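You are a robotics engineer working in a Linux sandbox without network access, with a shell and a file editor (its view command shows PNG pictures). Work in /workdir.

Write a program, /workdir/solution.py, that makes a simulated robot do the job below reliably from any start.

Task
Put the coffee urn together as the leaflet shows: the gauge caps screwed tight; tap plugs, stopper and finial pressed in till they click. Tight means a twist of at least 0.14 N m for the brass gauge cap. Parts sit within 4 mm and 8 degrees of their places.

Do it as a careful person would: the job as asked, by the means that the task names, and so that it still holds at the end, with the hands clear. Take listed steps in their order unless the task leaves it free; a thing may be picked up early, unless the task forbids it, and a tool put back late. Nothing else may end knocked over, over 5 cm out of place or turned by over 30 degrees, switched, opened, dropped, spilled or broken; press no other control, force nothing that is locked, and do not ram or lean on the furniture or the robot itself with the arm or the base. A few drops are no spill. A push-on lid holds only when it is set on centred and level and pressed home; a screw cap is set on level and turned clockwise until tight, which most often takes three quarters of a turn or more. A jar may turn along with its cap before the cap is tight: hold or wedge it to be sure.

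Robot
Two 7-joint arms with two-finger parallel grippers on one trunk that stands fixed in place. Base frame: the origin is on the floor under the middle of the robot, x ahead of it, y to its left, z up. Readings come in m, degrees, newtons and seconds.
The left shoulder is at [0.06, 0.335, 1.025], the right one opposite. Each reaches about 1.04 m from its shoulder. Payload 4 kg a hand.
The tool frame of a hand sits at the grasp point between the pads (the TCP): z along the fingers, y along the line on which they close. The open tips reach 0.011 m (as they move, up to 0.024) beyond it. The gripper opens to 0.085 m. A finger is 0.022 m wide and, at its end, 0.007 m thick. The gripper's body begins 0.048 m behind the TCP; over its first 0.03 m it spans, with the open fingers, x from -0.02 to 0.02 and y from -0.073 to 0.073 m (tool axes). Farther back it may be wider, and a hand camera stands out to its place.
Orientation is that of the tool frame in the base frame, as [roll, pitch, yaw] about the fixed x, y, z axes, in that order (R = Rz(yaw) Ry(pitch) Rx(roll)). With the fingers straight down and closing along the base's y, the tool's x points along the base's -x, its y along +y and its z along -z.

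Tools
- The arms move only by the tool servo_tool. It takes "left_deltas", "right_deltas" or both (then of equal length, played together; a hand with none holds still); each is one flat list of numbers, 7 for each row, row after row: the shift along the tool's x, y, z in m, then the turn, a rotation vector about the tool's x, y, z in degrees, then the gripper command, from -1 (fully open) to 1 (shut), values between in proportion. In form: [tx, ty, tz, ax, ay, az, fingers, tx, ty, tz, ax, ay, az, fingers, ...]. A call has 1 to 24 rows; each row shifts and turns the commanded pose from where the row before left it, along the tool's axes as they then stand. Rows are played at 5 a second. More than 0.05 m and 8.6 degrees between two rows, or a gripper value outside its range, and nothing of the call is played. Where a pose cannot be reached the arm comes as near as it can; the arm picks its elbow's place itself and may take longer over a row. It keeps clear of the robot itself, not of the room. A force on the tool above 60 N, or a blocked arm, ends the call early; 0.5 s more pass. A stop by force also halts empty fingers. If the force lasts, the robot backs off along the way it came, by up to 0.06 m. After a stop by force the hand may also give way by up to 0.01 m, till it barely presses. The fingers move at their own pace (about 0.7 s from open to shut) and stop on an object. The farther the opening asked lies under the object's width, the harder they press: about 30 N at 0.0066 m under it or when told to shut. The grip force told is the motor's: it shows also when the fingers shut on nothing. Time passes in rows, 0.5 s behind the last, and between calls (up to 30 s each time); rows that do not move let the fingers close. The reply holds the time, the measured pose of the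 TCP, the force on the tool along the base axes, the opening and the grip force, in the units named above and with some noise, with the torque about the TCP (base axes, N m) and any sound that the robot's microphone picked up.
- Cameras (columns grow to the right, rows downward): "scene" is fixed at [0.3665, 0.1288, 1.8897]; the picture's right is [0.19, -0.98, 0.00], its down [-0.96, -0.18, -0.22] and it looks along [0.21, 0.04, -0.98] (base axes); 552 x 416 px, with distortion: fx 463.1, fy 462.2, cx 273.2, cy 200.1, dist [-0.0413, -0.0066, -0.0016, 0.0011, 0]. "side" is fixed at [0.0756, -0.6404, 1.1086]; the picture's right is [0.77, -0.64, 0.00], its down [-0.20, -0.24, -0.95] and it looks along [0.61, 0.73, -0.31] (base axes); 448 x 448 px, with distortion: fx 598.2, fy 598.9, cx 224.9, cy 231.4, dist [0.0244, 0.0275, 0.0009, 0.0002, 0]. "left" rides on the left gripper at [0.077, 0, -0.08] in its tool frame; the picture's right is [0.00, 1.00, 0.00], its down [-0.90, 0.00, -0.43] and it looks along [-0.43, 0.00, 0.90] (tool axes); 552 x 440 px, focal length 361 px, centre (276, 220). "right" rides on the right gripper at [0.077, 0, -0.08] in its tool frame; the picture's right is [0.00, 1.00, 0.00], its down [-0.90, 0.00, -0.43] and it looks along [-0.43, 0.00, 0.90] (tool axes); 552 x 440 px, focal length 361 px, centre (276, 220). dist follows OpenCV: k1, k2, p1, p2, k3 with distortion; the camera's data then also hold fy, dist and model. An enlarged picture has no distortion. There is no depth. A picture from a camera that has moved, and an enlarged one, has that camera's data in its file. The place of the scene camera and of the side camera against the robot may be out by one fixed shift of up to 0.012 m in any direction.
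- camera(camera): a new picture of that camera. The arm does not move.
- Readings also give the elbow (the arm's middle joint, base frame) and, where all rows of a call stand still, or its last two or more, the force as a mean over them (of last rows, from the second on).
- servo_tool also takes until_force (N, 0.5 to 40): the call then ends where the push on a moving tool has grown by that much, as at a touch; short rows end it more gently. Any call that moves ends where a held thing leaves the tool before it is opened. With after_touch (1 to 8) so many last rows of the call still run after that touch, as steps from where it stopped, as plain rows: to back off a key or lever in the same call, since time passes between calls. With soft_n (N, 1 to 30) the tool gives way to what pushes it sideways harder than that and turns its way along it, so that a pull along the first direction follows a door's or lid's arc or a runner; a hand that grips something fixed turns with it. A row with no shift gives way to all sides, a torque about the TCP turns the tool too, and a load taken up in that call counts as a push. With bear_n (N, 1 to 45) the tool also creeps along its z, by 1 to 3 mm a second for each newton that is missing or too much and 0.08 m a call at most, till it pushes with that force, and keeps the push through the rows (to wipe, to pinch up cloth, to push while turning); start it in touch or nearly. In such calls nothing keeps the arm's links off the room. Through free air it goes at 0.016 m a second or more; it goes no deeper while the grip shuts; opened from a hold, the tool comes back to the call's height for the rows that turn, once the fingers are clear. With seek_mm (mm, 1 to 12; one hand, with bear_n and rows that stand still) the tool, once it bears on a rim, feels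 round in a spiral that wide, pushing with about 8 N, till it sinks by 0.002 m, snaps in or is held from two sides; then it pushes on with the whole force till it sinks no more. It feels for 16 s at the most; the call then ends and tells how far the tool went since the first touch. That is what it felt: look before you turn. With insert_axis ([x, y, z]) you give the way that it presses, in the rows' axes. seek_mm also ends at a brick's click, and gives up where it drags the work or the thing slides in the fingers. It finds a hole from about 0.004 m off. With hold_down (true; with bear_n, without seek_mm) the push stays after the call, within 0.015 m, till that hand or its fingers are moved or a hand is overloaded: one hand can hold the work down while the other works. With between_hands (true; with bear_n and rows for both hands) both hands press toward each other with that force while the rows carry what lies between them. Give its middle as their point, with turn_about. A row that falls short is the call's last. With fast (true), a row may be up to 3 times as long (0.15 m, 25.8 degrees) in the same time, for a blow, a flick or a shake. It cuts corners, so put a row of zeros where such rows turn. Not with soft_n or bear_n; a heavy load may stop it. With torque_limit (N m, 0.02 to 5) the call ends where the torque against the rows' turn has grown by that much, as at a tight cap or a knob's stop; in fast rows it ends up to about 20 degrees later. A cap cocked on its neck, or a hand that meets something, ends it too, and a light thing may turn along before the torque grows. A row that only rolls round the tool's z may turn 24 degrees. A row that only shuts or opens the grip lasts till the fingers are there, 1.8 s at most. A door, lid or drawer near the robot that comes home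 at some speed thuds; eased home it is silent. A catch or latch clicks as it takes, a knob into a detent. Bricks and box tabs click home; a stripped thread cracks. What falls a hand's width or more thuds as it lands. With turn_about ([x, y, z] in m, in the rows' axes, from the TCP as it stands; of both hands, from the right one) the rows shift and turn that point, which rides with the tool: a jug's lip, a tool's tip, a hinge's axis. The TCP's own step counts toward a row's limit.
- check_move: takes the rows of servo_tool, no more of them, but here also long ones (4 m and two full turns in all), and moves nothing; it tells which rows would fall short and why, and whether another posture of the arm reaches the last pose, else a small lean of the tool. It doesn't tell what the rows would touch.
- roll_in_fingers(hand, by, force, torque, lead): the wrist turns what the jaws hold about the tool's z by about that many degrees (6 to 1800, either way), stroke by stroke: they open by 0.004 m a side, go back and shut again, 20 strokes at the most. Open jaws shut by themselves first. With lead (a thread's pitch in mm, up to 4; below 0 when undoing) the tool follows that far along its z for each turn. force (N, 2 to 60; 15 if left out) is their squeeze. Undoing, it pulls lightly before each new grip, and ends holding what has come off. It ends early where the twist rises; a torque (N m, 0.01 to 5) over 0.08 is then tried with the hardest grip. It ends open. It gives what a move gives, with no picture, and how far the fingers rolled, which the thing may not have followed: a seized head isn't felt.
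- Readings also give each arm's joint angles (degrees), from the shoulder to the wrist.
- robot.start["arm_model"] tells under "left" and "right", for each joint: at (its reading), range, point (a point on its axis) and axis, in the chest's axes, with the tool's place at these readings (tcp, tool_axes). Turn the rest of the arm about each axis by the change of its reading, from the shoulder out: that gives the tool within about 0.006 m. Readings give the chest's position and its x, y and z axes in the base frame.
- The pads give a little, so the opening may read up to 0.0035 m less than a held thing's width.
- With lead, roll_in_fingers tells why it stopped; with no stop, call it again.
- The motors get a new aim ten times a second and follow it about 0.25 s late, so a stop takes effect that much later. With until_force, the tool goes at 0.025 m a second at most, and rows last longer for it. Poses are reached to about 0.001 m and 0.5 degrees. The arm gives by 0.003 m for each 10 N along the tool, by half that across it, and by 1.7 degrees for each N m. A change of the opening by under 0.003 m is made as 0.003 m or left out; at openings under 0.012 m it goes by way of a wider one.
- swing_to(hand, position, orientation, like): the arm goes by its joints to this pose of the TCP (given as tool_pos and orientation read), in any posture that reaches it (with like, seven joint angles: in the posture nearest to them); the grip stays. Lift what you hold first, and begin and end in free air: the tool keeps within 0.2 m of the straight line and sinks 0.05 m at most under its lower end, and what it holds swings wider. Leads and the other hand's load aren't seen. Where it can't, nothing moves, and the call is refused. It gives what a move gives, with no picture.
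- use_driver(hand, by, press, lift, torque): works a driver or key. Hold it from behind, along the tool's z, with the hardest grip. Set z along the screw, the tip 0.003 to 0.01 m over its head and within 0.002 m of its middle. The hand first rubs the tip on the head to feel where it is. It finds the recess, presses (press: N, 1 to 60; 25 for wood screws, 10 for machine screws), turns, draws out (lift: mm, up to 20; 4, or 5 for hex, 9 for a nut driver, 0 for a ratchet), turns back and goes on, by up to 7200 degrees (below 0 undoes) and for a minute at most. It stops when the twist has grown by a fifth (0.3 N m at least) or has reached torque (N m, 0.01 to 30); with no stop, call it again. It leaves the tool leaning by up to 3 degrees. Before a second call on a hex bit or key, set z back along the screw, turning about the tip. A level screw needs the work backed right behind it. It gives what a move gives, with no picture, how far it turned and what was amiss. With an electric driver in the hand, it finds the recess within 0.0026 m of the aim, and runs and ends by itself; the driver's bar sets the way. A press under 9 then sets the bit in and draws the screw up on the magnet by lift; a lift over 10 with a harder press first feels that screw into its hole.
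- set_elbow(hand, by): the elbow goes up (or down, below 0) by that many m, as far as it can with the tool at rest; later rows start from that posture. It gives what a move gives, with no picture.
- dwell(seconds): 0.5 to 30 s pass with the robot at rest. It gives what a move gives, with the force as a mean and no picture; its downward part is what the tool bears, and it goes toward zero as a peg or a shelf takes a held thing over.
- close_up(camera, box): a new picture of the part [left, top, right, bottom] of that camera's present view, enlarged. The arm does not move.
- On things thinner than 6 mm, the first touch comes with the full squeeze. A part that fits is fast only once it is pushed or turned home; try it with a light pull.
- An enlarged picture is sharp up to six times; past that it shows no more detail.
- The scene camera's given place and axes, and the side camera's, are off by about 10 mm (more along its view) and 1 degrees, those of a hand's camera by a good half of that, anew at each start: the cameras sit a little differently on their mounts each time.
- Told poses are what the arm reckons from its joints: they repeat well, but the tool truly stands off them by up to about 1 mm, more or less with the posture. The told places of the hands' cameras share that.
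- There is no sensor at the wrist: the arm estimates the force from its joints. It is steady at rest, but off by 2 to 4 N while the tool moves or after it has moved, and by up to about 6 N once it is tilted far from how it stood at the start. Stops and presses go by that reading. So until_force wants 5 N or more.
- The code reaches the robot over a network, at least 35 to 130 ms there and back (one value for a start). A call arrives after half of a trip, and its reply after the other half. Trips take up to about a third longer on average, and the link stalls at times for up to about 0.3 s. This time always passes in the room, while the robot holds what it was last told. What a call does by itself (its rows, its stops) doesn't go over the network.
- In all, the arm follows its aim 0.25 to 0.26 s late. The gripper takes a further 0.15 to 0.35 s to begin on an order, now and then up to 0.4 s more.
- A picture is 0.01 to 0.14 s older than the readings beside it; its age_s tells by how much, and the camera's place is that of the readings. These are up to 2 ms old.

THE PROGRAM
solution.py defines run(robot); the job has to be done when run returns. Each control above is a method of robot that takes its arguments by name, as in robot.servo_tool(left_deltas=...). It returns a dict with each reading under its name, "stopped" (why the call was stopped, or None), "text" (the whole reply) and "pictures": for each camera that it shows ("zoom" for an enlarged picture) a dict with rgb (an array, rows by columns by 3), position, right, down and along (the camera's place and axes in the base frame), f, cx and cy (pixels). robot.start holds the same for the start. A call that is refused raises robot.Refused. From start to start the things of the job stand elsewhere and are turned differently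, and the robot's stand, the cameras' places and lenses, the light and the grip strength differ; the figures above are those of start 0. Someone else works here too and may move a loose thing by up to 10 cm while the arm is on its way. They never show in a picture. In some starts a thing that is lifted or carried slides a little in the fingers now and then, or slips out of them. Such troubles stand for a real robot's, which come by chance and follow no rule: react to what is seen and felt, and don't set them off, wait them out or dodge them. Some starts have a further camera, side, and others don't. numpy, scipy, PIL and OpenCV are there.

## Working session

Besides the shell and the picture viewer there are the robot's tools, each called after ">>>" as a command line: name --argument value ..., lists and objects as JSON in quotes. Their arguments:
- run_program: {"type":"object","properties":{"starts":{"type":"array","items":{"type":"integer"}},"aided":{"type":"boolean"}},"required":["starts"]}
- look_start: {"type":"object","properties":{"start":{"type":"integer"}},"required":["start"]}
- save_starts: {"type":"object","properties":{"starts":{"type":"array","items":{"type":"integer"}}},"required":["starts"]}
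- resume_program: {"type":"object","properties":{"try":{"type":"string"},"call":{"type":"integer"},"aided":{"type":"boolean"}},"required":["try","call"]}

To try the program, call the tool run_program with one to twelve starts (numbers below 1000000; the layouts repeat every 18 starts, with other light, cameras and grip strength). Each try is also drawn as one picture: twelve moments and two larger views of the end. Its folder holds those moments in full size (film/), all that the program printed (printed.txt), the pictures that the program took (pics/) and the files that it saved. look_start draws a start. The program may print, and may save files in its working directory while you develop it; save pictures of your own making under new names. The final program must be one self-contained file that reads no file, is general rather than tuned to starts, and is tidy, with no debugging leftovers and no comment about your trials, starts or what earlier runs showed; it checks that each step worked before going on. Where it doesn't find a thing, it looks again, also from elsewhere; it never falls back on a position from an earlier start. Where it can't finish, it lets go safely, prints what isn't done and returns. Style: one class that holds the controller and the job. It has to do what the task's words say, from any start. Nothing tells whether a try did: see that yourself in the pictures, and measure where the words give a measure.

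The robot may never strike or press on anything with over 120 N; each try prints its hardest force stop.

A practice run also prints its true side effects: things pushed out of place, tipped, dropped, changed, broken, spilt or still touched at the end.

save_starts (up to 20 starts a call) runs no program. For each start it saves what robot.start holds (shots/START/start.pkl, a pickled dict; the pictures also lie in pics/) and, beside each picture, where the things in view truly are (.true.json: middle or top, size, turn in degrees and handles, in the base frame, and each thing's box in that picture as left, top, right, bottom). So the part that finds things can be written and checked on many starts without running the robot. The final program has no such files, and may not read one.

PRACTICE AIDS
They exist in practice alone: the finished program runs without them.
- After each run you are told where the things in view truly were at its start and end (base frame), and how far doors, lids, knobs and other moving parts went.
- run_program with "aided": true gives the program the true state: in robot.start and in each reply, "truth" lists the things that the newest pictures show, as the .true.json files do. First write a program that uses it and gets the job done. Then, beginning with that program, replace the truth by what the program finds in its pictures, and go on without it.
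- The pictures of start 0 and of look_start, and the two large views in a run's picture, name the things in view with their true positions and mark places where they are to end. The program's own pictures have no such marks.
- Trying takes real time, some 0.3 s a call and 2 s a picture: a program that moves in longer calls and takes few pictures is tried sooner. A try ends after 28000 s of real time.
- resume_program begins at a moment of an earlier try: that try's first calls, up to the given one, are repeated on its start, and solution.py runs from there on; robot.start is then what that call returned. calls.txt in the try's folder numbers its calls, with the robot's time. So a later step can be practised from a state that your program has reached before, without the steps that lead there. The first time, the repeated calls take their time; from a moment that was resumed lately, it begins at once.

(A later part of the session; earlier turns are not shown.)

View /workdir/v/a.png

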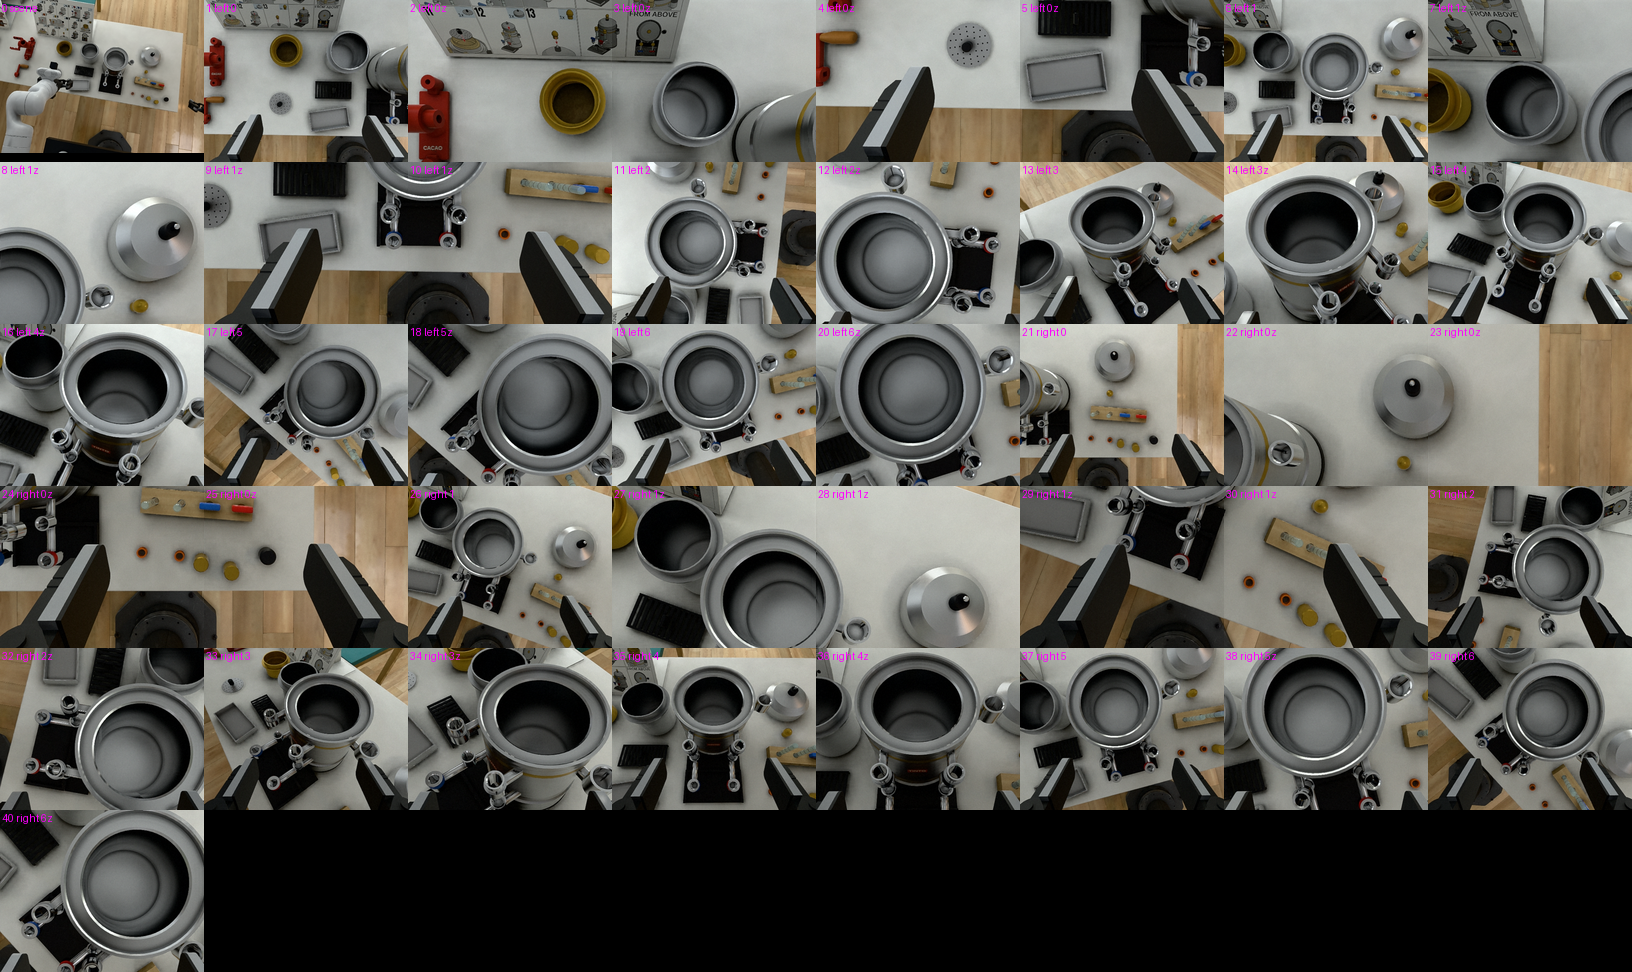

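>>> run_program --starts '[1,2,3,4,5,6,7,8,9,10,11,12]' --aided true

```text
start 1: the program ran to its end; ended at 61 s after 61 calls; force stops 0; side effects: none; picture: runs/017_start1/film.png
truly, at the start (base frame, m): inner coffee pot middle [0.876, 0.182, 0.78], turned -89.0 degrees; brass filter basket middle [0.776, 0.385, 0.75], turned -89.0 degrees; water spreader middle [0.655, 0.482, 0.733], turned -78.0 degrees; domed urn lid middle [0.763, -0.241, 0.765], turned -94.0 degrees; urn drip tray middle [0.542, 0.284, 0.73], turned -100.0 degrees; black drip grid middle [0.641, 0.293, 0.734], turned -91.0 degrees; gauge glass middle [0.639, -0.094, 0.777], turned -95.0 degrees; orange gauge seal middle [0.621, -0.035, 0.724], turned -85.0 degrees; gauge glass middle [0.635, -0.141, 0.777], turned -95.0 degrees; orange gauge seal middle [0.538, -0.106, 0.724], turned -99.0 degrees; brass finial middle [0.789, -0.045, 0.738], turned -83.0 degrees; brass gauge cap middle [0.547, -0.154, 0.734], turned -95.0 degrees; blue tap plug middle [0.631, -0.191, 0.748], turned -95.0 degrees; brass gauge cap middle [0.511, -0.222, 0.734], turned -93.0 degrees; red tap plug middle [0.626, -0.247, 0.748], turned -95.0 degrees; black filler stopper middle [0.554, -0.304, 0.734], turned -91.0 degrees
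truly, at the end (base frame, m): inner coffee pot middle [0.876, 0.182, 0.78], turned -89.0 degrees; brass filter basket middle [0.776, 0.385, 0.75], turned -89.0 degrees; water spreader middle [0.655, 0.482, 0.733], turned -78.0 degrees; domed urn lid middle [0.763, -0.241, 0.765], turned -94.0 degrees; urn drip tray middle [0.542, 0.284, 0.73], turned -100.0 degrees; black drip grid middle [0.641, 0.293, 0.734], turned -91.0 degrees; gauge glass middle [0.639, -0.094, 0.777], turned -95.0 degrees; orange gauge seal middle [0.621, -0.035, 0.724], turned -85.0 degrees; gauge glass middle [0.635, -0.141, 0.777], turned -95.0 degrees; orange gauge seal middle [0.538, -0.106, 0.724], turned -99.0 degrees; brass finial middle [0.789, -0.045, 0.738], turned -83.0 degrees; brass gauge cap middle [0.547, -0.154, 0.734], turned -95.0 degrees; blue tap plug middle [0.631, -0.191, 0.748], turned -95.0 degrees; brass gauge cap middle [0.511, -0.222, 0.734], turned -93.0 degrees; red tap plug middle [0.626, -0.247, 0.748], turned -95.0 degrees; black filler stopper middle [0.554, -0.304, 0.734], turned -91.0 degrees

start 2: the program ran to its end; ended at 69 s after 61 calls; force stops 0; side effects: none; picture: runs/017_start2/film.png
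truly, at the start (base frame, m): inner coffee pot middle [0.77, 0.292, 0.78], turned -79.0 degrees; brass filter basket middle [0.727, 0.445, 0.75], turned -88.0 degrees; water spreader middle [0.555, 0.441, 0.733], turned -91.0 degrees; domed urn lid middle [0.877, -0.219, 0.765], turned -84.0 degrees; urn drip tray middle [0.544, 0.302, 0.73], turned -88.0 degrees; black drip grid middle [0.646, 0.277, 0.734], turned -91.0 degrees; gauge glass middle [0.637, -0.046, 0.777], turned -85.0 degrees; orange gauge seal middle [0.564, -0.053, 0.724], turned -100.0 degrees; gauge glass middle [0.641, -0.093, 0.777], turned -85.0 degrees; orange gauge seal middle [0.504, -0.082, 0.724], turned -85.0 degrees; brass finial middle [0.714, -0.047, 0.738], turned -71.0 degrees; brass gauge cap middle [0.534, -0.146, 0.734], turned -122.0 degrees; blue tap plug middle [0.645, -0.143, 0.748], turned -85.0 degrees; brass gauge cap middle [0.518, -0.198, 0.734], turned -104.0 degrees; red tap plug middle [0.65, -0.198, 0.748], turned -85.0 degrees; black filler stopper middle [0.572, -0.202, 0.734], turned -105.0 degrees
truly, at the end (base frame, m): inner coffee pot middle [0.77, 0.292, 0.78], turned -79.0 degrees; brass filter basket middle [0.727, 0.445, 0.75], turned -88.0 degrees; water spreader middle [0.555, 0.441, 0.733], turned -91.0 degrees; domed urn lid middle [0.877, -0.219, 0.765], turned -84.0 degrees; urn drip tray middle [0.544, 0.302, 0.73], turned -88.0 degrees; black drip grid middle [0.646, 0.277, 0.734], turned -91.0 degrees; gauge glass middle [0.637, -0.046, 0.777], turned -85.0 degrees; orange gauge seal middle [0.564, -0.053, 0.724], turned -100.0 degrees; gauge glass middle [0.641, -0.093, 0.777], turned -85.0 degrees; orange gauge seal middle [0.504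, -0.082, 0.724], turned -85.0 degrees; brass finial middle [0.714, -0.047, 0.738], turned -71.0 degrees; brass gauge cap middle [0.534, -0.146, 0.734], turned -122.0 degrees; blue tap plug middle [0.645, -0.143, 0.748], turned -85.0 degrees; brass gauge cap middle [0.518, -0.198, 0.734], turned -104.0 degrees; red tap plug middle [0.65, -0.198, 0.748], turned -85.0 degrees; black filler stopper middle [0.572, -0.202, 0.734], turned -105.0 degrees

start 3: the program ran to its end; ended at 64 s after 61 calls; force stops 0; side effects: none; picture: runs/017_start3/film.png
truly, at the start (base frame, m): inner coffee pot middle [0.767, 0.283, 0.78], turned -97.0 degrees; brass filter basket middle [0.746, 0.465, 0.75], turned -83.0 degrees; water spreader middle [0.554, 0.45, 0.733], turned -66.0 degrees; domed urn lid middle [0.847, -0.133, 0.765], turned -87.0 degrees; urn drip tray middle [0.553, 0.281, 0.73], turned -93.0 degrees; black drip grid middle [0.645, 0.3, 0.734], turned -90.0 degrees; gauge glass middle [0.651, -0.047, 0.777], turned -89.0 degrees; orange gauge seal middle [0.56, -0.052, 0.724], turned -119.0 degrees; gauge glass middle [0.652, -0.094, 0.777], turned -89.0 degrees; orange gauge seal middle [0.519, -0.081, 0.724], turned -83.0 degrees; brass finial middle [0.712, -0.086, 0.738], turned -114.0 degrees; brass gauge cap middle [0.533, -0.16, 0.734], turned -80.0 degrees; blue tap plug middle [0.652, -0.144, 0.748], turned -89.0 degrees; brass gauge cap middle [0.653, -0.276, 0.734], turned -96.0 degrees; red tap plug middle [0.653, -0.2, 0.748], turned -89.0 degrees; black filler stopper middle [0.524, -0.211, 0.734], turned -90.0 degrees
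truly, at the end (base frame, m): inner coffee pot middle [0.767, 0.283, 0.78], turned -97.0 degrees; brass filter basket middle [0.746, 0.465, 0.75], turned -83.0 degrees; water spreader middle [0.554, 0.45, 0.733], turned -66.0 degrees; domed urn lid middle [0.847, -0.133, 0.765], turned -87.0 degrees; urn drip tray middle [0.553, 0.281, 0.73], turned -93.0 degrees; black drip grid middle [0.645, 0.3, 0.734], turned -90.0 degrees; gauge glass middle [0.651, -0.047, 0.777], turned -89.0 degrees; orange gauge seal middle [0.56, -0.052, 0.724], turned -119.0 degrees; gauge glass middle [0.652, -0.094, 0.777], turned -89.0 degrees; orange gauge seal middle [0.519, -0.081, 0.724], turned -83.0 degrees; brass finial middle [0.712, -0.086, 0.738], turned -114.0 degrees; brass gauge cap middle [0.533, -0.16, 0.734], turned -80.0 degrees; blue tap plug middle [0.652, -0.144, 0.748], turned -89.0 degrees; brass gauge cap middle [0.653, -0.276, 0.734], turned -96.0 degrees; red tap plug middle [0.653, -0.2, 0.748], turned -89.0 degrees; black filler stopper middle [0.524, -0.211, 0.734], turned -90.0 degrees

start 4: the program ran to its end; ended at 68 s after 61 calls; force stops 0; side effects: none; picture: runs/017_start4/film.png
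truly, at the start (base frame, m): inner coffee pot middle [0.764, 0.279, 0.78], turned -90.0 degrees; brass filter basket middle [0.765, 0.427, 0.75], turned -98.0 degrees; water spreader middle [0.563, 0.498, 0.733], turned -76.0 degrees; domed urn lid middle [0.85, -0.247, 0.765], turned -62.0 degrees; urn drip tray middle [0.543, 0.313, 0.73], turned -82.0 degrees; black drip grid middle [0.647, 0.304, 0.734], turned -94.0 degrees; gauge glass middle [0.606, -0.133, 0.777], turned -89.0 degrees; orange gauge seal middle [0.512, -0.062, 0.724], turned -86.0 degrees; gauge glass middle [0.607, -0.18, 0.777], turned -89.0 degrees; orange gauge seal middle [0.548, -0.124, 0.724], turned -64.0 degrees; brass finial middle [0.593, -0.077, 0.738], turned -74.0 degrees; brass gauge cap middle [0.665, -0.201, 0.734], turned -108.0 degrees; blue tap plug middle [0.608, -0.23, 0.748], turned -89.0 degrees; brass gauge cap middle [0.536, -0.234, 0.734], turned -99.0 degrees; red tap plug middle [0.608, -0.286, 0.748], turned -89.0 degrees; black filler stopper middle [0.519, -0.287, 0.734], turned -91.0 degrees
truly, at the end (base frame, m): inner coffee pot middle [0.764, 0.279, 0.78], turned -90.0 degrees; brass filter basket middle [0.765, 0.427, 0.75], turned -98.0 degrees; water spreader middle [0.563, 0.498, 0.733], turned -76.0 degrees; domed urn lid middle [0.85, -0.247, 0.765], turned -62.0 degrees; urn drip tray middle [0.543, 0.313, 0.73], turned -82.0 degrees; black drip grid middle [0.647, 0.304, 0.734], turned -94.0 degrees; gauge glass middle [0.606, -0.133, 0.777], turned -89.0 degrees; orange gauge seal middle [0.512, -0.062, 0.724], turned -86.0 degrees; gauge glass middle [0.607, -0.18, 0.777], turned -89.0 degrees; orange gauge seal middle [0.548, -0.124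, 0.724], turned -64.0 degrees; brass finial middle [0.593, -0.077, 0.738], turned -74.0 degrees; brass gauge cap middle [0.665, -0.201, 0.734], turned -108.0 degrees; blue tap plug middle [0.608, -0.23, 0.748], turned -89.0 degrees; brass gauge cap middle [0.536, -0.234, 0.734], turned -99.0 degrees; red tap plug middle [0.608, -0.286, 0.748], turned -89.0 degrees; black filler stopper middle [0.519, -0.287, 0.734], turned -91.0 degrees

start 5: the program ran to its end; ended at 63 s after 61 calls; force stops 0; side effects: none; picture: runs/017_start5/film.png
truly, at the start (base frame, m): inner coffee pot middle [0.769, 0.302, 0.78], turned -85.0 degrees; brass filter basket middle [0.716, 0.489, 0.75], turned -117.0 degrees; water spreader middle [0.564, 0.444, 0.733], turned -74.0 degrees; domed urn lid middle [0.869, -0.16, 0.765], turned -66.0 degrees; urn drip tray middle [0.541, 0.278, 0.73], turned -93.0 degrees; black drip grid middle [0.649, 0.281, 0.734], turned -86.0 degrees; gauge glass middle [0.64, -0.14, 0.777], turned -99.0 degrees; orange gauge seal middle [0.563, -0.053, 0.724], turned -104.0 degrees; gauge glass middle [0.632, -0.186, 0.777], turned -99.0 degrees; orange gauge seal middle [0.541, -0.136, 0.724], turned -74.0 degrees; brass finial middle [0.736, -0.083, 0.738], turned -107.0 degrees; brass gauge cap middle [0.645, -0.064, 0.734], turned -58.0 degrees; blue tap plug middle [0.624, -0.235, 0.748], turned -99.0 degrees; brass gauge cap middle [0.545, -0.201, 0.734], turned -94.0 degrees; red tap plug middle [0.615, -0.291, 0.748], turned -99.0 degrees; black filler stopper middle [0.556, -0.317, 0.734], turned -105.0 degrees
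truly, at the end (base frame, m): inner coffee pot middle [0.769, 0.302, 0.78], turned -85.0 degrees; brass filter basket middle [0.716, 0.489, 0.75], turned -117.0 degrees; water spreader middle [0.564, 0.444, 0.733], turned -74.0 degrees; domed urn lid middle [0.869, -0.16, 0.765], turned -66.0 degrees; urn drip tray middle [0.541, 0.278, 0.73], turned -93.0 degrees; black drip grid middle [0.649, 0.281, 0.734], turned -86.0 degrees; gauge glass middle [0.64, -0.14, 0.777], turned -99.0 degrees; orange gauge seal middle [0.563, -0.053, 0.724], turned -104.0 degrees; gauge glass middle [0.632, -0.186, 0.777], turned -99.0 degrees; orange gauge seal middle [0.541, -0.136, 0.724], turned -74.0 degrees; brass finial middle [0.736, -0.083, 0.738], turned -107.0 degrees; brass gauge cap middle [0.645, -0.064, 0.734], turned -58.0 degrees; blue tap plug middle [0.624, -0.235, 0.748], turned -99.0 degrees; brass gauge cap middle [0.545, -0.201, 0.734], turned -94.0 degrees; red tap plug middle [0.615, -0.291, 0.748], turned -99.0 degrees; black filler stopper middle [0.556, -0.317, 0.734], turned -105.0 degrees

start 6: the program ran to its end; ended at 65 s after 61 calls; force stops 0; side effects: none; picture: runs/017_start6/film.png
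truly, at the start (base frame, m): inner coffee pot middle [0.763, 0.29, 0.78], turned -84.0 degrees; brass filter basket middle [0.767, 0.482, 0.75], turned -89.0 degrees; water spreader middle [0.569, 0.508, 0.733], turned -118.0 degrees; domed urn lid middle [0.859, -0.139, 0.765], turned -94.0 degrees; urn drip tray middle [0.542, 0.329, 0.73], turned -91.0 degrees; black drip grid middle [0.642, 0.287, 0.734], turned -86.0 degrees; gauge glass middle [0.621, -0.125, 0.777], turned -84.0 degrees; orange gauge seal middle [0.552, -0.045, 0.724], turned -95.0 degrees; gauge glass middle [0.625, -0.172, 0.777], turned -84.0 degrees; orange gauge seal middle [0.516, -0.041, 0.724], turned -92.0 degrees; brass finial middle [0.619, -0.045, 0.738], turned -61.0 degrees; brass gauge cap middle [0.509, -0.095, 0.734], turned -92.0 degrees; blue tap plug middle [0.63, -0.222, 0.748], turned -84.0 degrees; brass gauge cap middle [0.561, -0.214, 0.734], turned -92.0 degrees; red tap plug middle [0.636, -0.278, 0.748], turned -84.0 degrees; black filler stopper middle [0.565, -0.311, 0.734], turned -89.0 degrees
truly, at the end (base frame, m): inner coffee pot middle [0.763, 0.29, 0.78], turned -84.0 degrees; brass filter basket middle [0.767, 0.482, 0.75], turned -89.0 degrees; water spreader middle [0.569, 0.508, 0.733], turned -118.0 degrees; domed urn lid middle [0.859, -0.139, 0.765], turned -94.0 degrees; urn drip tray middle [0.542, 0.329, 0.73], turned -91.0 degrees; black drip grid middle [0.642, 0.287, 0.734], turned -86.0 degrees; gauge glass middle [0.621, -0.125, 0.777], turned -84.0 degrees; orange gauge seal middle [0.552, -0.045, 0.724], turned -95.0 degrees; gauge glass middle [0.625, -0.172, 0.777], turned -84.0 degrees; orange gauge seal middle [0.516, -0.041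, 0.724], turned -92.0 degrees; brass finial middle [0.619, -0.045, 0.738], turned -61.0 degrees; brass gauge cap middle [0.509, -0.095, 0.734], turned -92.0 degrees; blue tap plug middle [0.63, -0.222, 0.748], turned -84.0 degrees; brass gauge cap middle [0.561, -0.214, 0.734], turned -92.0 degrees; red tap plug middle [0.636, -0.278, 0.748], turned -84.0 degrees; black filler stopper middle [0.565, -0.311, 0.734], turned -89.0 degrees

start 7: the program ran to its end; ended at 66 s after 61 calls; force stops 0; side effects: none; picture: runs/017_start7/film.png
truly, at the start (base frame, m): inner coffee pot middle [0.769, 0.314, 0.78], turned -92.0 degrees; brass filter basket middle [0.717, 0.501, 0.75], turned -75.0 degrees; water spreader middle [0.555, 0.46, 0.733], turned -81.0 degrees; domed urn lid middle [0.848, -0.194, 0.765], turned -63.0 degrees; urn drip tray middle [0.554, 0.287, 0.73], turned -96.0 degrees; black drip grid middle [0.649, 0.285, 0.734], turned -90.0 degrees; gauge glass middle [0.609, -0.112, 0.777], turned -78.0 degrees; orange gauge seal middle [0.528, -0.037, 0.724], turned -118.0 degrees; gauge glass middle [0.619, -0.158, 0.777], turned -78.0 degrees; orange gauge seal middle [0.575, -0.05, 0.724], turned -90.0 degrees; brass finial middle [0.75, -0.043, 0.738], turned -70.0 degrees; brass gauge cap middle [0.538, -0.138, 0.734], turned -89.0 degrees; blue tap plug middle [0.63, -0.207, 0.748], turned -78.0 degrees; brass gauge cap middle [0.545, -0.183, 0.734], turned -82.0 degrees; red tap plug middle [0.642, -0.261, 0.748], turned -78.0 degrees; black filler stopper middle [0.531, -0.257, 0.734], turned -73.0 degrees
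truly, at the end (base frame, m): inner coffee pot middle [0.769, 0.314, 0.78], turned -92.0 degrees; brass filter basket middle [0.717, 0.501, 0.75], turned -75.0 degrees; water spreader middle [0.555, 0.46, 0.733], turned -81.0 degrees; domed urn lid middle [0.848, -0.194, 0.765], turned -63.0 degrees; urn drip tray middle [0.554, 0.287, 0.73], turned -96.0 degrees; black drip grid middle [0.649, 0.285, 0.734], turned -90.0 degrees; gauge glass middle [0.609, -0.112, 0.777], turned -78.0 degrees; orange gauge seal middle [0.528, -0.037, 0.724], turned -118.0 degrees; gauge glass middle [0.619, -0.158, 0.777], turned -78.0 degrees; orange gauge seal middle [0.575, -0.05, 0.724], turned -90.0 degrees; brass finial middle [0.75, -0.043, 0.738], turned -70.0 degrees; brass gauge cap middle [0.538, -0.138, 0.734], turned -89.0 degrees; blue tap plug middle [0.63, -0.207, 0.748], turned -78.0 degrees; brass gauge cap middle [0.545, -0.183, 0.734], turned -82.0 degrees; red tap plug middle [0.642, -0.261, 0.748], turned -78.0 degrees; black filler stopper middle [0.531, -0.257, 0.734], turned -73.0 degrees

start 8: the program ran to its end; ended at 61 s after 61 calls; force stops 0; side effects: none; picture: runs/017_start8/film.png
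truly, at the start (base frame, m): inner coffee pot middle [0.823, 0.293, 0.78], turned -86.0 degrees; brass filter basket middle [0.755, 0.476, 0.75], turned -88.0 degrees; water spreader middle [0.562, 0.452, 0.733], turned -114.0 degrees; domed urn lid middle [0.835, -0.16, 0.765], turned -78.0 degrees; urn drip tray middle [0.546, 0.305, 0.73], turned -85.0 degrees; black drip grid middle [0.693, 0.281, 0.734], turned -101.0 degrees; gauge glass middle [0.626, -0.119, 0.777], turned -87.0 degrees; orange gauge seal middle [0.51, -0.063, 0.724], turned -103.0 degrees; gauge glass middle [0.629, -0.166, 0.777], turned -87.0 degrees; orange gauge seal middle [0.596, -0.05, 0.724], turned -78.0 degrees; brass finial middle [0.726, -0.046, 0.738], turned -88.0 degrees; brass gauge cap middle [0.673, -0.045, 0.734], turned -116.0 degrees; blue tap plug middle [0.631, -0.216, 0.748], turned -87.0 degrees; brass gauge cap middle [0.534, -0.138, 0.734], turned -62.0 degrees; red tap plug middle [0.635, -0.272, 0.748], turned -87.0 degrees; black filler stopper middle [0.519, -0.238, 0.734], turned -110.0 degrees
truly, at the end (base frame, m): inner coffee pot middle [0.823, 0.293, 0.78], turned -86.0 degrees; brass filter basket middle [0.755, 0.476, 0.75], turned -88.0 degrees; water spreader middle [0.562, 0.452, 0.733], turned -114.0 degrees; domed urn lid middle [0.835, -0.16, 0.765], turned -78.0 degrees; urn drip tray middle [0.546, 0.305, 0.73], turned -85.0 degrees; black drip grid middle [0.693, 0.281, 0.734], turned -101.0 degrees; gauge glass middle [0.626, -0.119, 0.777], turned -87.0 degrees; orange gauge seal middle [0.51, -0.063, 0.724], turned -103.0 degrees; gauge glass middle [0.629, -0.166, 0.777], turned -87.0 degrees; orange gauge seal middle [0.596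, -0.05, 0.724], turned -78.0 degrees; brass finial middle [0.726, -0.046, 0.738], turned -88.0 degrees; brass gauge cap middle [0.673, -0.045, 0.734], turned -116.0 degrees; blue tap plug middle [0.631, -0.216, 0.748], turned -87.0 degrees; brass gauge cap middle [0.534, -0.138, 0.734], turned -62.0 degrees; red tap plug middle [0.635, -0.272, 0.748], turned -87.0 degrees; black filler stopper middle [0.519, -0.238, 0.734], turned -110.0 degrees

start 9: the program ran to its end; ended at 62 s after 61 calls; force stops 0; side effects: none; picture: runs/017_start9/film.png
truly, at the start (base frame, m): inner coffee pot middle [0.892, 0.181, 0.78], turned -109.0 degrees; brass filter basket middle [0.739, 0.495, 0.75], turned -88.0 degrees; water spreader middle [0.598, 0.432, 0.733], turned -101.0 degrees; domed urn lid middle [0.754, -0.252, 0.765], turned -92.0 degrees; urn drip tray middle [0.549, 0.292, 0.73], turned -88.0 degrees; black drip grid middle [0.722, 0.32, 0.734], turned -65.0 degrees; gauge glass middle [0.621, -0.101, 0.777], turned -93.0 degrees; orange gauge seal middle [0.552, -0.04, 0.724], turned -90.0 degrees; gauge glass middle [0.618, -0.147, 0.777], turned -93.0 degrees; orange gauge seal middle [0.653, -0.045, 0.724], turned -109.0 degrees; brass finial middle [0.833, -0.039, 0.738], turned -72.0 degrees; brass gauge cap middle [0.598, -0.04, 0.734], turned -74.0 degrees; blue tap plug middle [0.615, -0.197, 0.748], turned -93.0 degrees; brass gauge cap middle [0.533, -0.178, 0.734], turned -64.0 degrees; red tap plug middle [0.612, -0.253, 0.748], turned -93.0 degrees; black filler stopper middle [0.571, -0.315, 0.734], turned -85.0 degrees
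truly, at the end (base frame, m): inner coffee pot middle [0.892, 0.181, 0.78], turned -109.0 degrees; brass filter basket middle [0.739, 0.495, 0.75], turned -88.0 degrees; water spreader middle [0.598, 0.432, 0.733], turned -101.0 degrees; domed urn lid middle [0.754, -0.252, 0.765], turned -92.0 degrees; urn drip tray middle [0.549, 0.292, 0.73], turned -88.0 degrees; black drip grid middle [0.722, 0.32, 0.734], turned -65.0 degrees; gauge glass middle [0.621, -0.101, 0.777], turned -93.0 degrees; orange gauge seal middle [0.552, -0.04, 0.724], turned -90.0 degrees; gauge glass middle [0.618, -0.147, 0.777], turned -93.0 degrees; orange gauge seal middle [0.653, -0.045, 0.724], turned -109.0 degrees; brass finial middle [0.833, -0.039, 0.738], turned -72.0 degrees; brass gauge cap middle [0.598, -0.04, 0.734], turned -74.0 degrees; blue tap plug middle [0.615, -0.197, 0.748], turned -93.0 degrees; brass gauge cap middle [0.533, -0.178, 0.734], turned -64.0 degrees; red tap plug middle [0.612, -0.253, 0.748], turned -93.0 degrees; black filler stopper middle [0.571, -0.315, 0.734], turned -85.0 degrees

start 10: the program ran to its end; ended at 62 s after 61 calls; force stops 0; side effects: none; picture: runs/017_start10/film.png
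truly, at the start (base frame, m): inner coffee pot middle [0.772, 0.288, 0.78], turned -89.0 degrees; brass filter basket middle [0.717, 0.455, 0.75], turned -104.0 degrees; water spreader middle [0.571, 0.436, 0.733], turned -111.0 degrees; domed urn lid middle [0.875, -0.152, 0.765], turned -76.0 degrees; urn drip tray middle [0.549, 0.293, 0.73], turned -90.0 degrees; black drip grid middle [0.645, 0.294, 0.734], turned -84.0 degrees; gauge glass middle [0.611, -0.095, 0.777], turned -77.0 degrees; orange gauge seal middle [0.567, -0.032, 0.724], turned -79.0 degrees; gauge glass middle [0.621, -0.141, 0.777], turned -77.0 degrees; orange gauge seal middle [0.635, -0.031, 0.724], turned -83.0 degrees; brass finial middle [0.705, -0.051, 0.738], turned -66.0 degrees; brass gauge cap middle [0.515, -0.166, 0.734], turned -85.0 degrees; blue tap plug middle [0.632, -0.19, 0.748], turned -77.0 degrees; brass gauge cap middle [0.521, -0.234, 0.734], turned -92.0 degrees; red tap plug middle [0.644, -0.244, 0.748], turned -77.0 degrees; black filler stopper middle [0.673, -0.309, 0.734], turned -116.0 degrees
truly, at the end (base frame, m): inner coffee pot middle [0.772, 0.288, 0.78], turned -89.0 degrees; brass filter basket middle [0.717, 0.455, 0.75], turned -104.0 degrees; water spreader middle [0.571, 0.436, 0.733], turned -111.0 degrees; domed urn lid middle [0.875, -0.152, 0.765], turned -76.0 degrees; urn drip tray middle [0.549, 0.293, 0.73], turned -90.0 degrees; black drip grid middle [0.645, 0.294, 0.734], turned -84.0 degrees; gauge glass middle [0.611, -0.095, 0.777], turned -77.0 degrees; orange gauge seal middle [0.567, -0.032, 0.724], turned -79.0 degrees; gauge glass middle [0.621, -0.141, 0.777], turned -77.0 degrees; orange gauge seal middle [0.635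, -0.031, 0.724], turned -83.0 degrees; brass finial middle [0.705, -0.051, 0.738], turned -66.0 degrees; brass gauge cap middle [0.515, -0.166, 0.734], turned -85.0 degrees; blue tap plug middle [0.632, -0.19, 0.748], turned -77.0 degrees; brass gauge cap middle [0.521, -0.234, 0.734], turned -92.0 degrees; red tap plug middle [0.644, -0.244, 0.748], turned -77.0 degrees; black filler stopper middle [0.673, -0.309, 0.734], turned -116.0 degrees

start 11: the program ran to its end; ended at 66 s after 61 calls; force stops 0; side effects: none; picture: runs/017_start11/film.png
truly, at the start (base frame, m): inner coffee pot middle [0.774, 0.278, 0.78], turned -87.0 degrees; brass filter basket middle [0.699, 0.459, 0.75], turned -83.0 degrees; water spreader middle [0.566, 0.482, 0.733], turned -101.0 degrees; domed urn lid middle [0.831, -0.251, 0.765], turned -114.0 degrees; urn drip tray middle [0.544, 0.32, 0.73], turned -79.0 degrees; black drip grid middle [0.651, 0.293, 0.734], turned -90.0 degrees; gauge glass middle [0.648, -0.155, 0.777], turned -94.0 degrees; orange gauge seal middle [0.553, -0.051, 0.724], turned -108.0 degrees; gauge glass middle [0.644, -0.202, 0.777], turned -94.0 degrees; orange gauge seal middle [0.553, -0.098, 0.724], turned -72.0 degrees; brass finial middle [0.738, -0.122, 0.738], turned -57.0 degrees; brass gauge cap middle [0.645, -0.064, 0.734], turned -103.0 degrees; blue tap plug middle [0.641, -0.252, 0.748], turned -94.0 degrees; brass gauge cap middle [0.563, -0.153, 0.734], turned -120.0 degrees; red tap plug middle [0.636, -0.307, 0.748], turned -94.0 degrees; black filler stopper middle [0.537, -0.267, 0.734], turned -51.0 degrees
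truly, at the end (base frame, m): inner coffee pot middle [0.774, 0.278, 0.78], turned -87.0 degrees; brass filter basket middle [0.699, 0.459, 0.75], turned -83.0 degrees; water spreader middle [0.566, 0.482, 0.733], turned -101.0 degrees; domed urn lid middle [0.831, -0.251, 0.765], turned -114.0 degrees; urn drip tray middle [0.544, 0.32, 0.73], turned -79.0 degrees; black drip grid middle [0.651, 0.293, 0.734], turned -90.0 degrees; gauge glass middle [0.648, -0.155, 0.777], turned -94.0 degrees; orange gauge seal middle [0.553, -0.051, 0.724], turned -108.0 degrees; gauge glass middle [0.644, -0.202, 0.777], turned -94.0 degrees; orange gauge seal middle [0.553, -0.098, 0.724], turned -72.0 degrees; brass finial middle [0.738, -0.122, 0.738], turned -57.0 degrees; brass gauge cap middle [0.645, -0.064, 0.734], turned -103.0 degrees; blue tap plug middle [0.641, -0.252, 0.748], turned -94.0 degrees; brass gauge cap middle [0.563, -0.153, 0.734], turned -120.0 degrees; red tap plug middle [0.636, -0.307, 0.748], turned -94.0 degrees; black filler stopper middle [0.537, -0.267, 0.734], turned -51.0 degrees

start 12: the program ran to its end; ended at 64 s after 61 calls; force stops 0; side effects: none; picture: runs/017_start12/film.png
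truly, at the start (base frame, m): inner coffee pot middle [0.775, 0.284, 0.78], turned -91.0 degrees; brass filter basket middle [0.77, 0.466, 0.75], turned -93.0 degrees; water spreader middle [0.615, 0.43, 0.733], turned -79.0 degrees; domed urn lid middle [0.794, -0.211, 0.765], turned -80.0 degrees; urn drip tray middle [0.553, 0.291, 0.73], turned -90.0 degrees; black drip grid middle [0.64, 0.283, 0.734], turned -88.0 degrees; gauge glass middle [0.647, -0.065, 0.777], turned -89.0 degrees; orange gauge seal middle [0.531, -0.036, 0.724], turned -80.0 degrees; gauge glass middle [0.648, -0.112, 0.777], turned -89.0 degrees; orange gauge seal middle [0.561, -0.089, 0.724], turned -88.0 degrees; brass finial middle [0.732, -0.036, 0.738], turned -79.0 degrees; brass gauge cap middle [0.581, -0.136, 0.734], turned -104.0 degrees; blue tap plug middle [0.649, -0.162, 0.748], turned -89.0 degrees; brass gauge cap middle [0.586, -0.196, 0.734], turned -111.0 degrees; red tap plug middle [0.651, -0.218, 0.748], turned -89.0 degrees; black filler stopper middle [0.54, -0.319, 0.734], turned -127.0 degrees
truly, at the end (base frame, m): inner coffee pot middle [0.775, 0.284, 0.78], turned -91.0 degrees; brass filter basket middle [0.77, 0.466, 0.75], turned -93.0 degrees; water spreader middle [0.615, 0.43, 0.733], turned -79.0 degrees; domed urn lid middle [0.794, -0.211, 0.765], turned -80.0 degrees; urn drip tray middle [0.553, 0.291, 0.73], turned -90.0 degrees; black drip grid middle [0.64, 0.283, 0.734], turned -88.0 degrees; gauge glass middle [0.647, -0.065, 0.777], turned -89.0 degrees; orange gauge seal middle [0.531, -0.036, 0.724], turned -80.0 degrees; gauge glass middle [0.648, -0.112, 0.777], turned -89.0 degrees; orange gauge seal middle [0.561, -0.089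, 0.724], turned -88.0 degrees; brass finial middle [0.732, -0.036, 0.738], turned -79.0 degrees; brass gauge cap middle [0.581, -0.136, 0.734], turned -104.0 degrees; blue tap plug middle [0.649, -0.162, 0.748], turned -89.0 degrees; brass gauge cap middle [0.586, -0.196, 0.734], turned -111.0 degrees; red tap plug middle [0.651, -0.218, 0.748], turned -89.0 degrees; black filler stopper middle [0.54, -0.319, 0.734], turned -127.0 degrees
```

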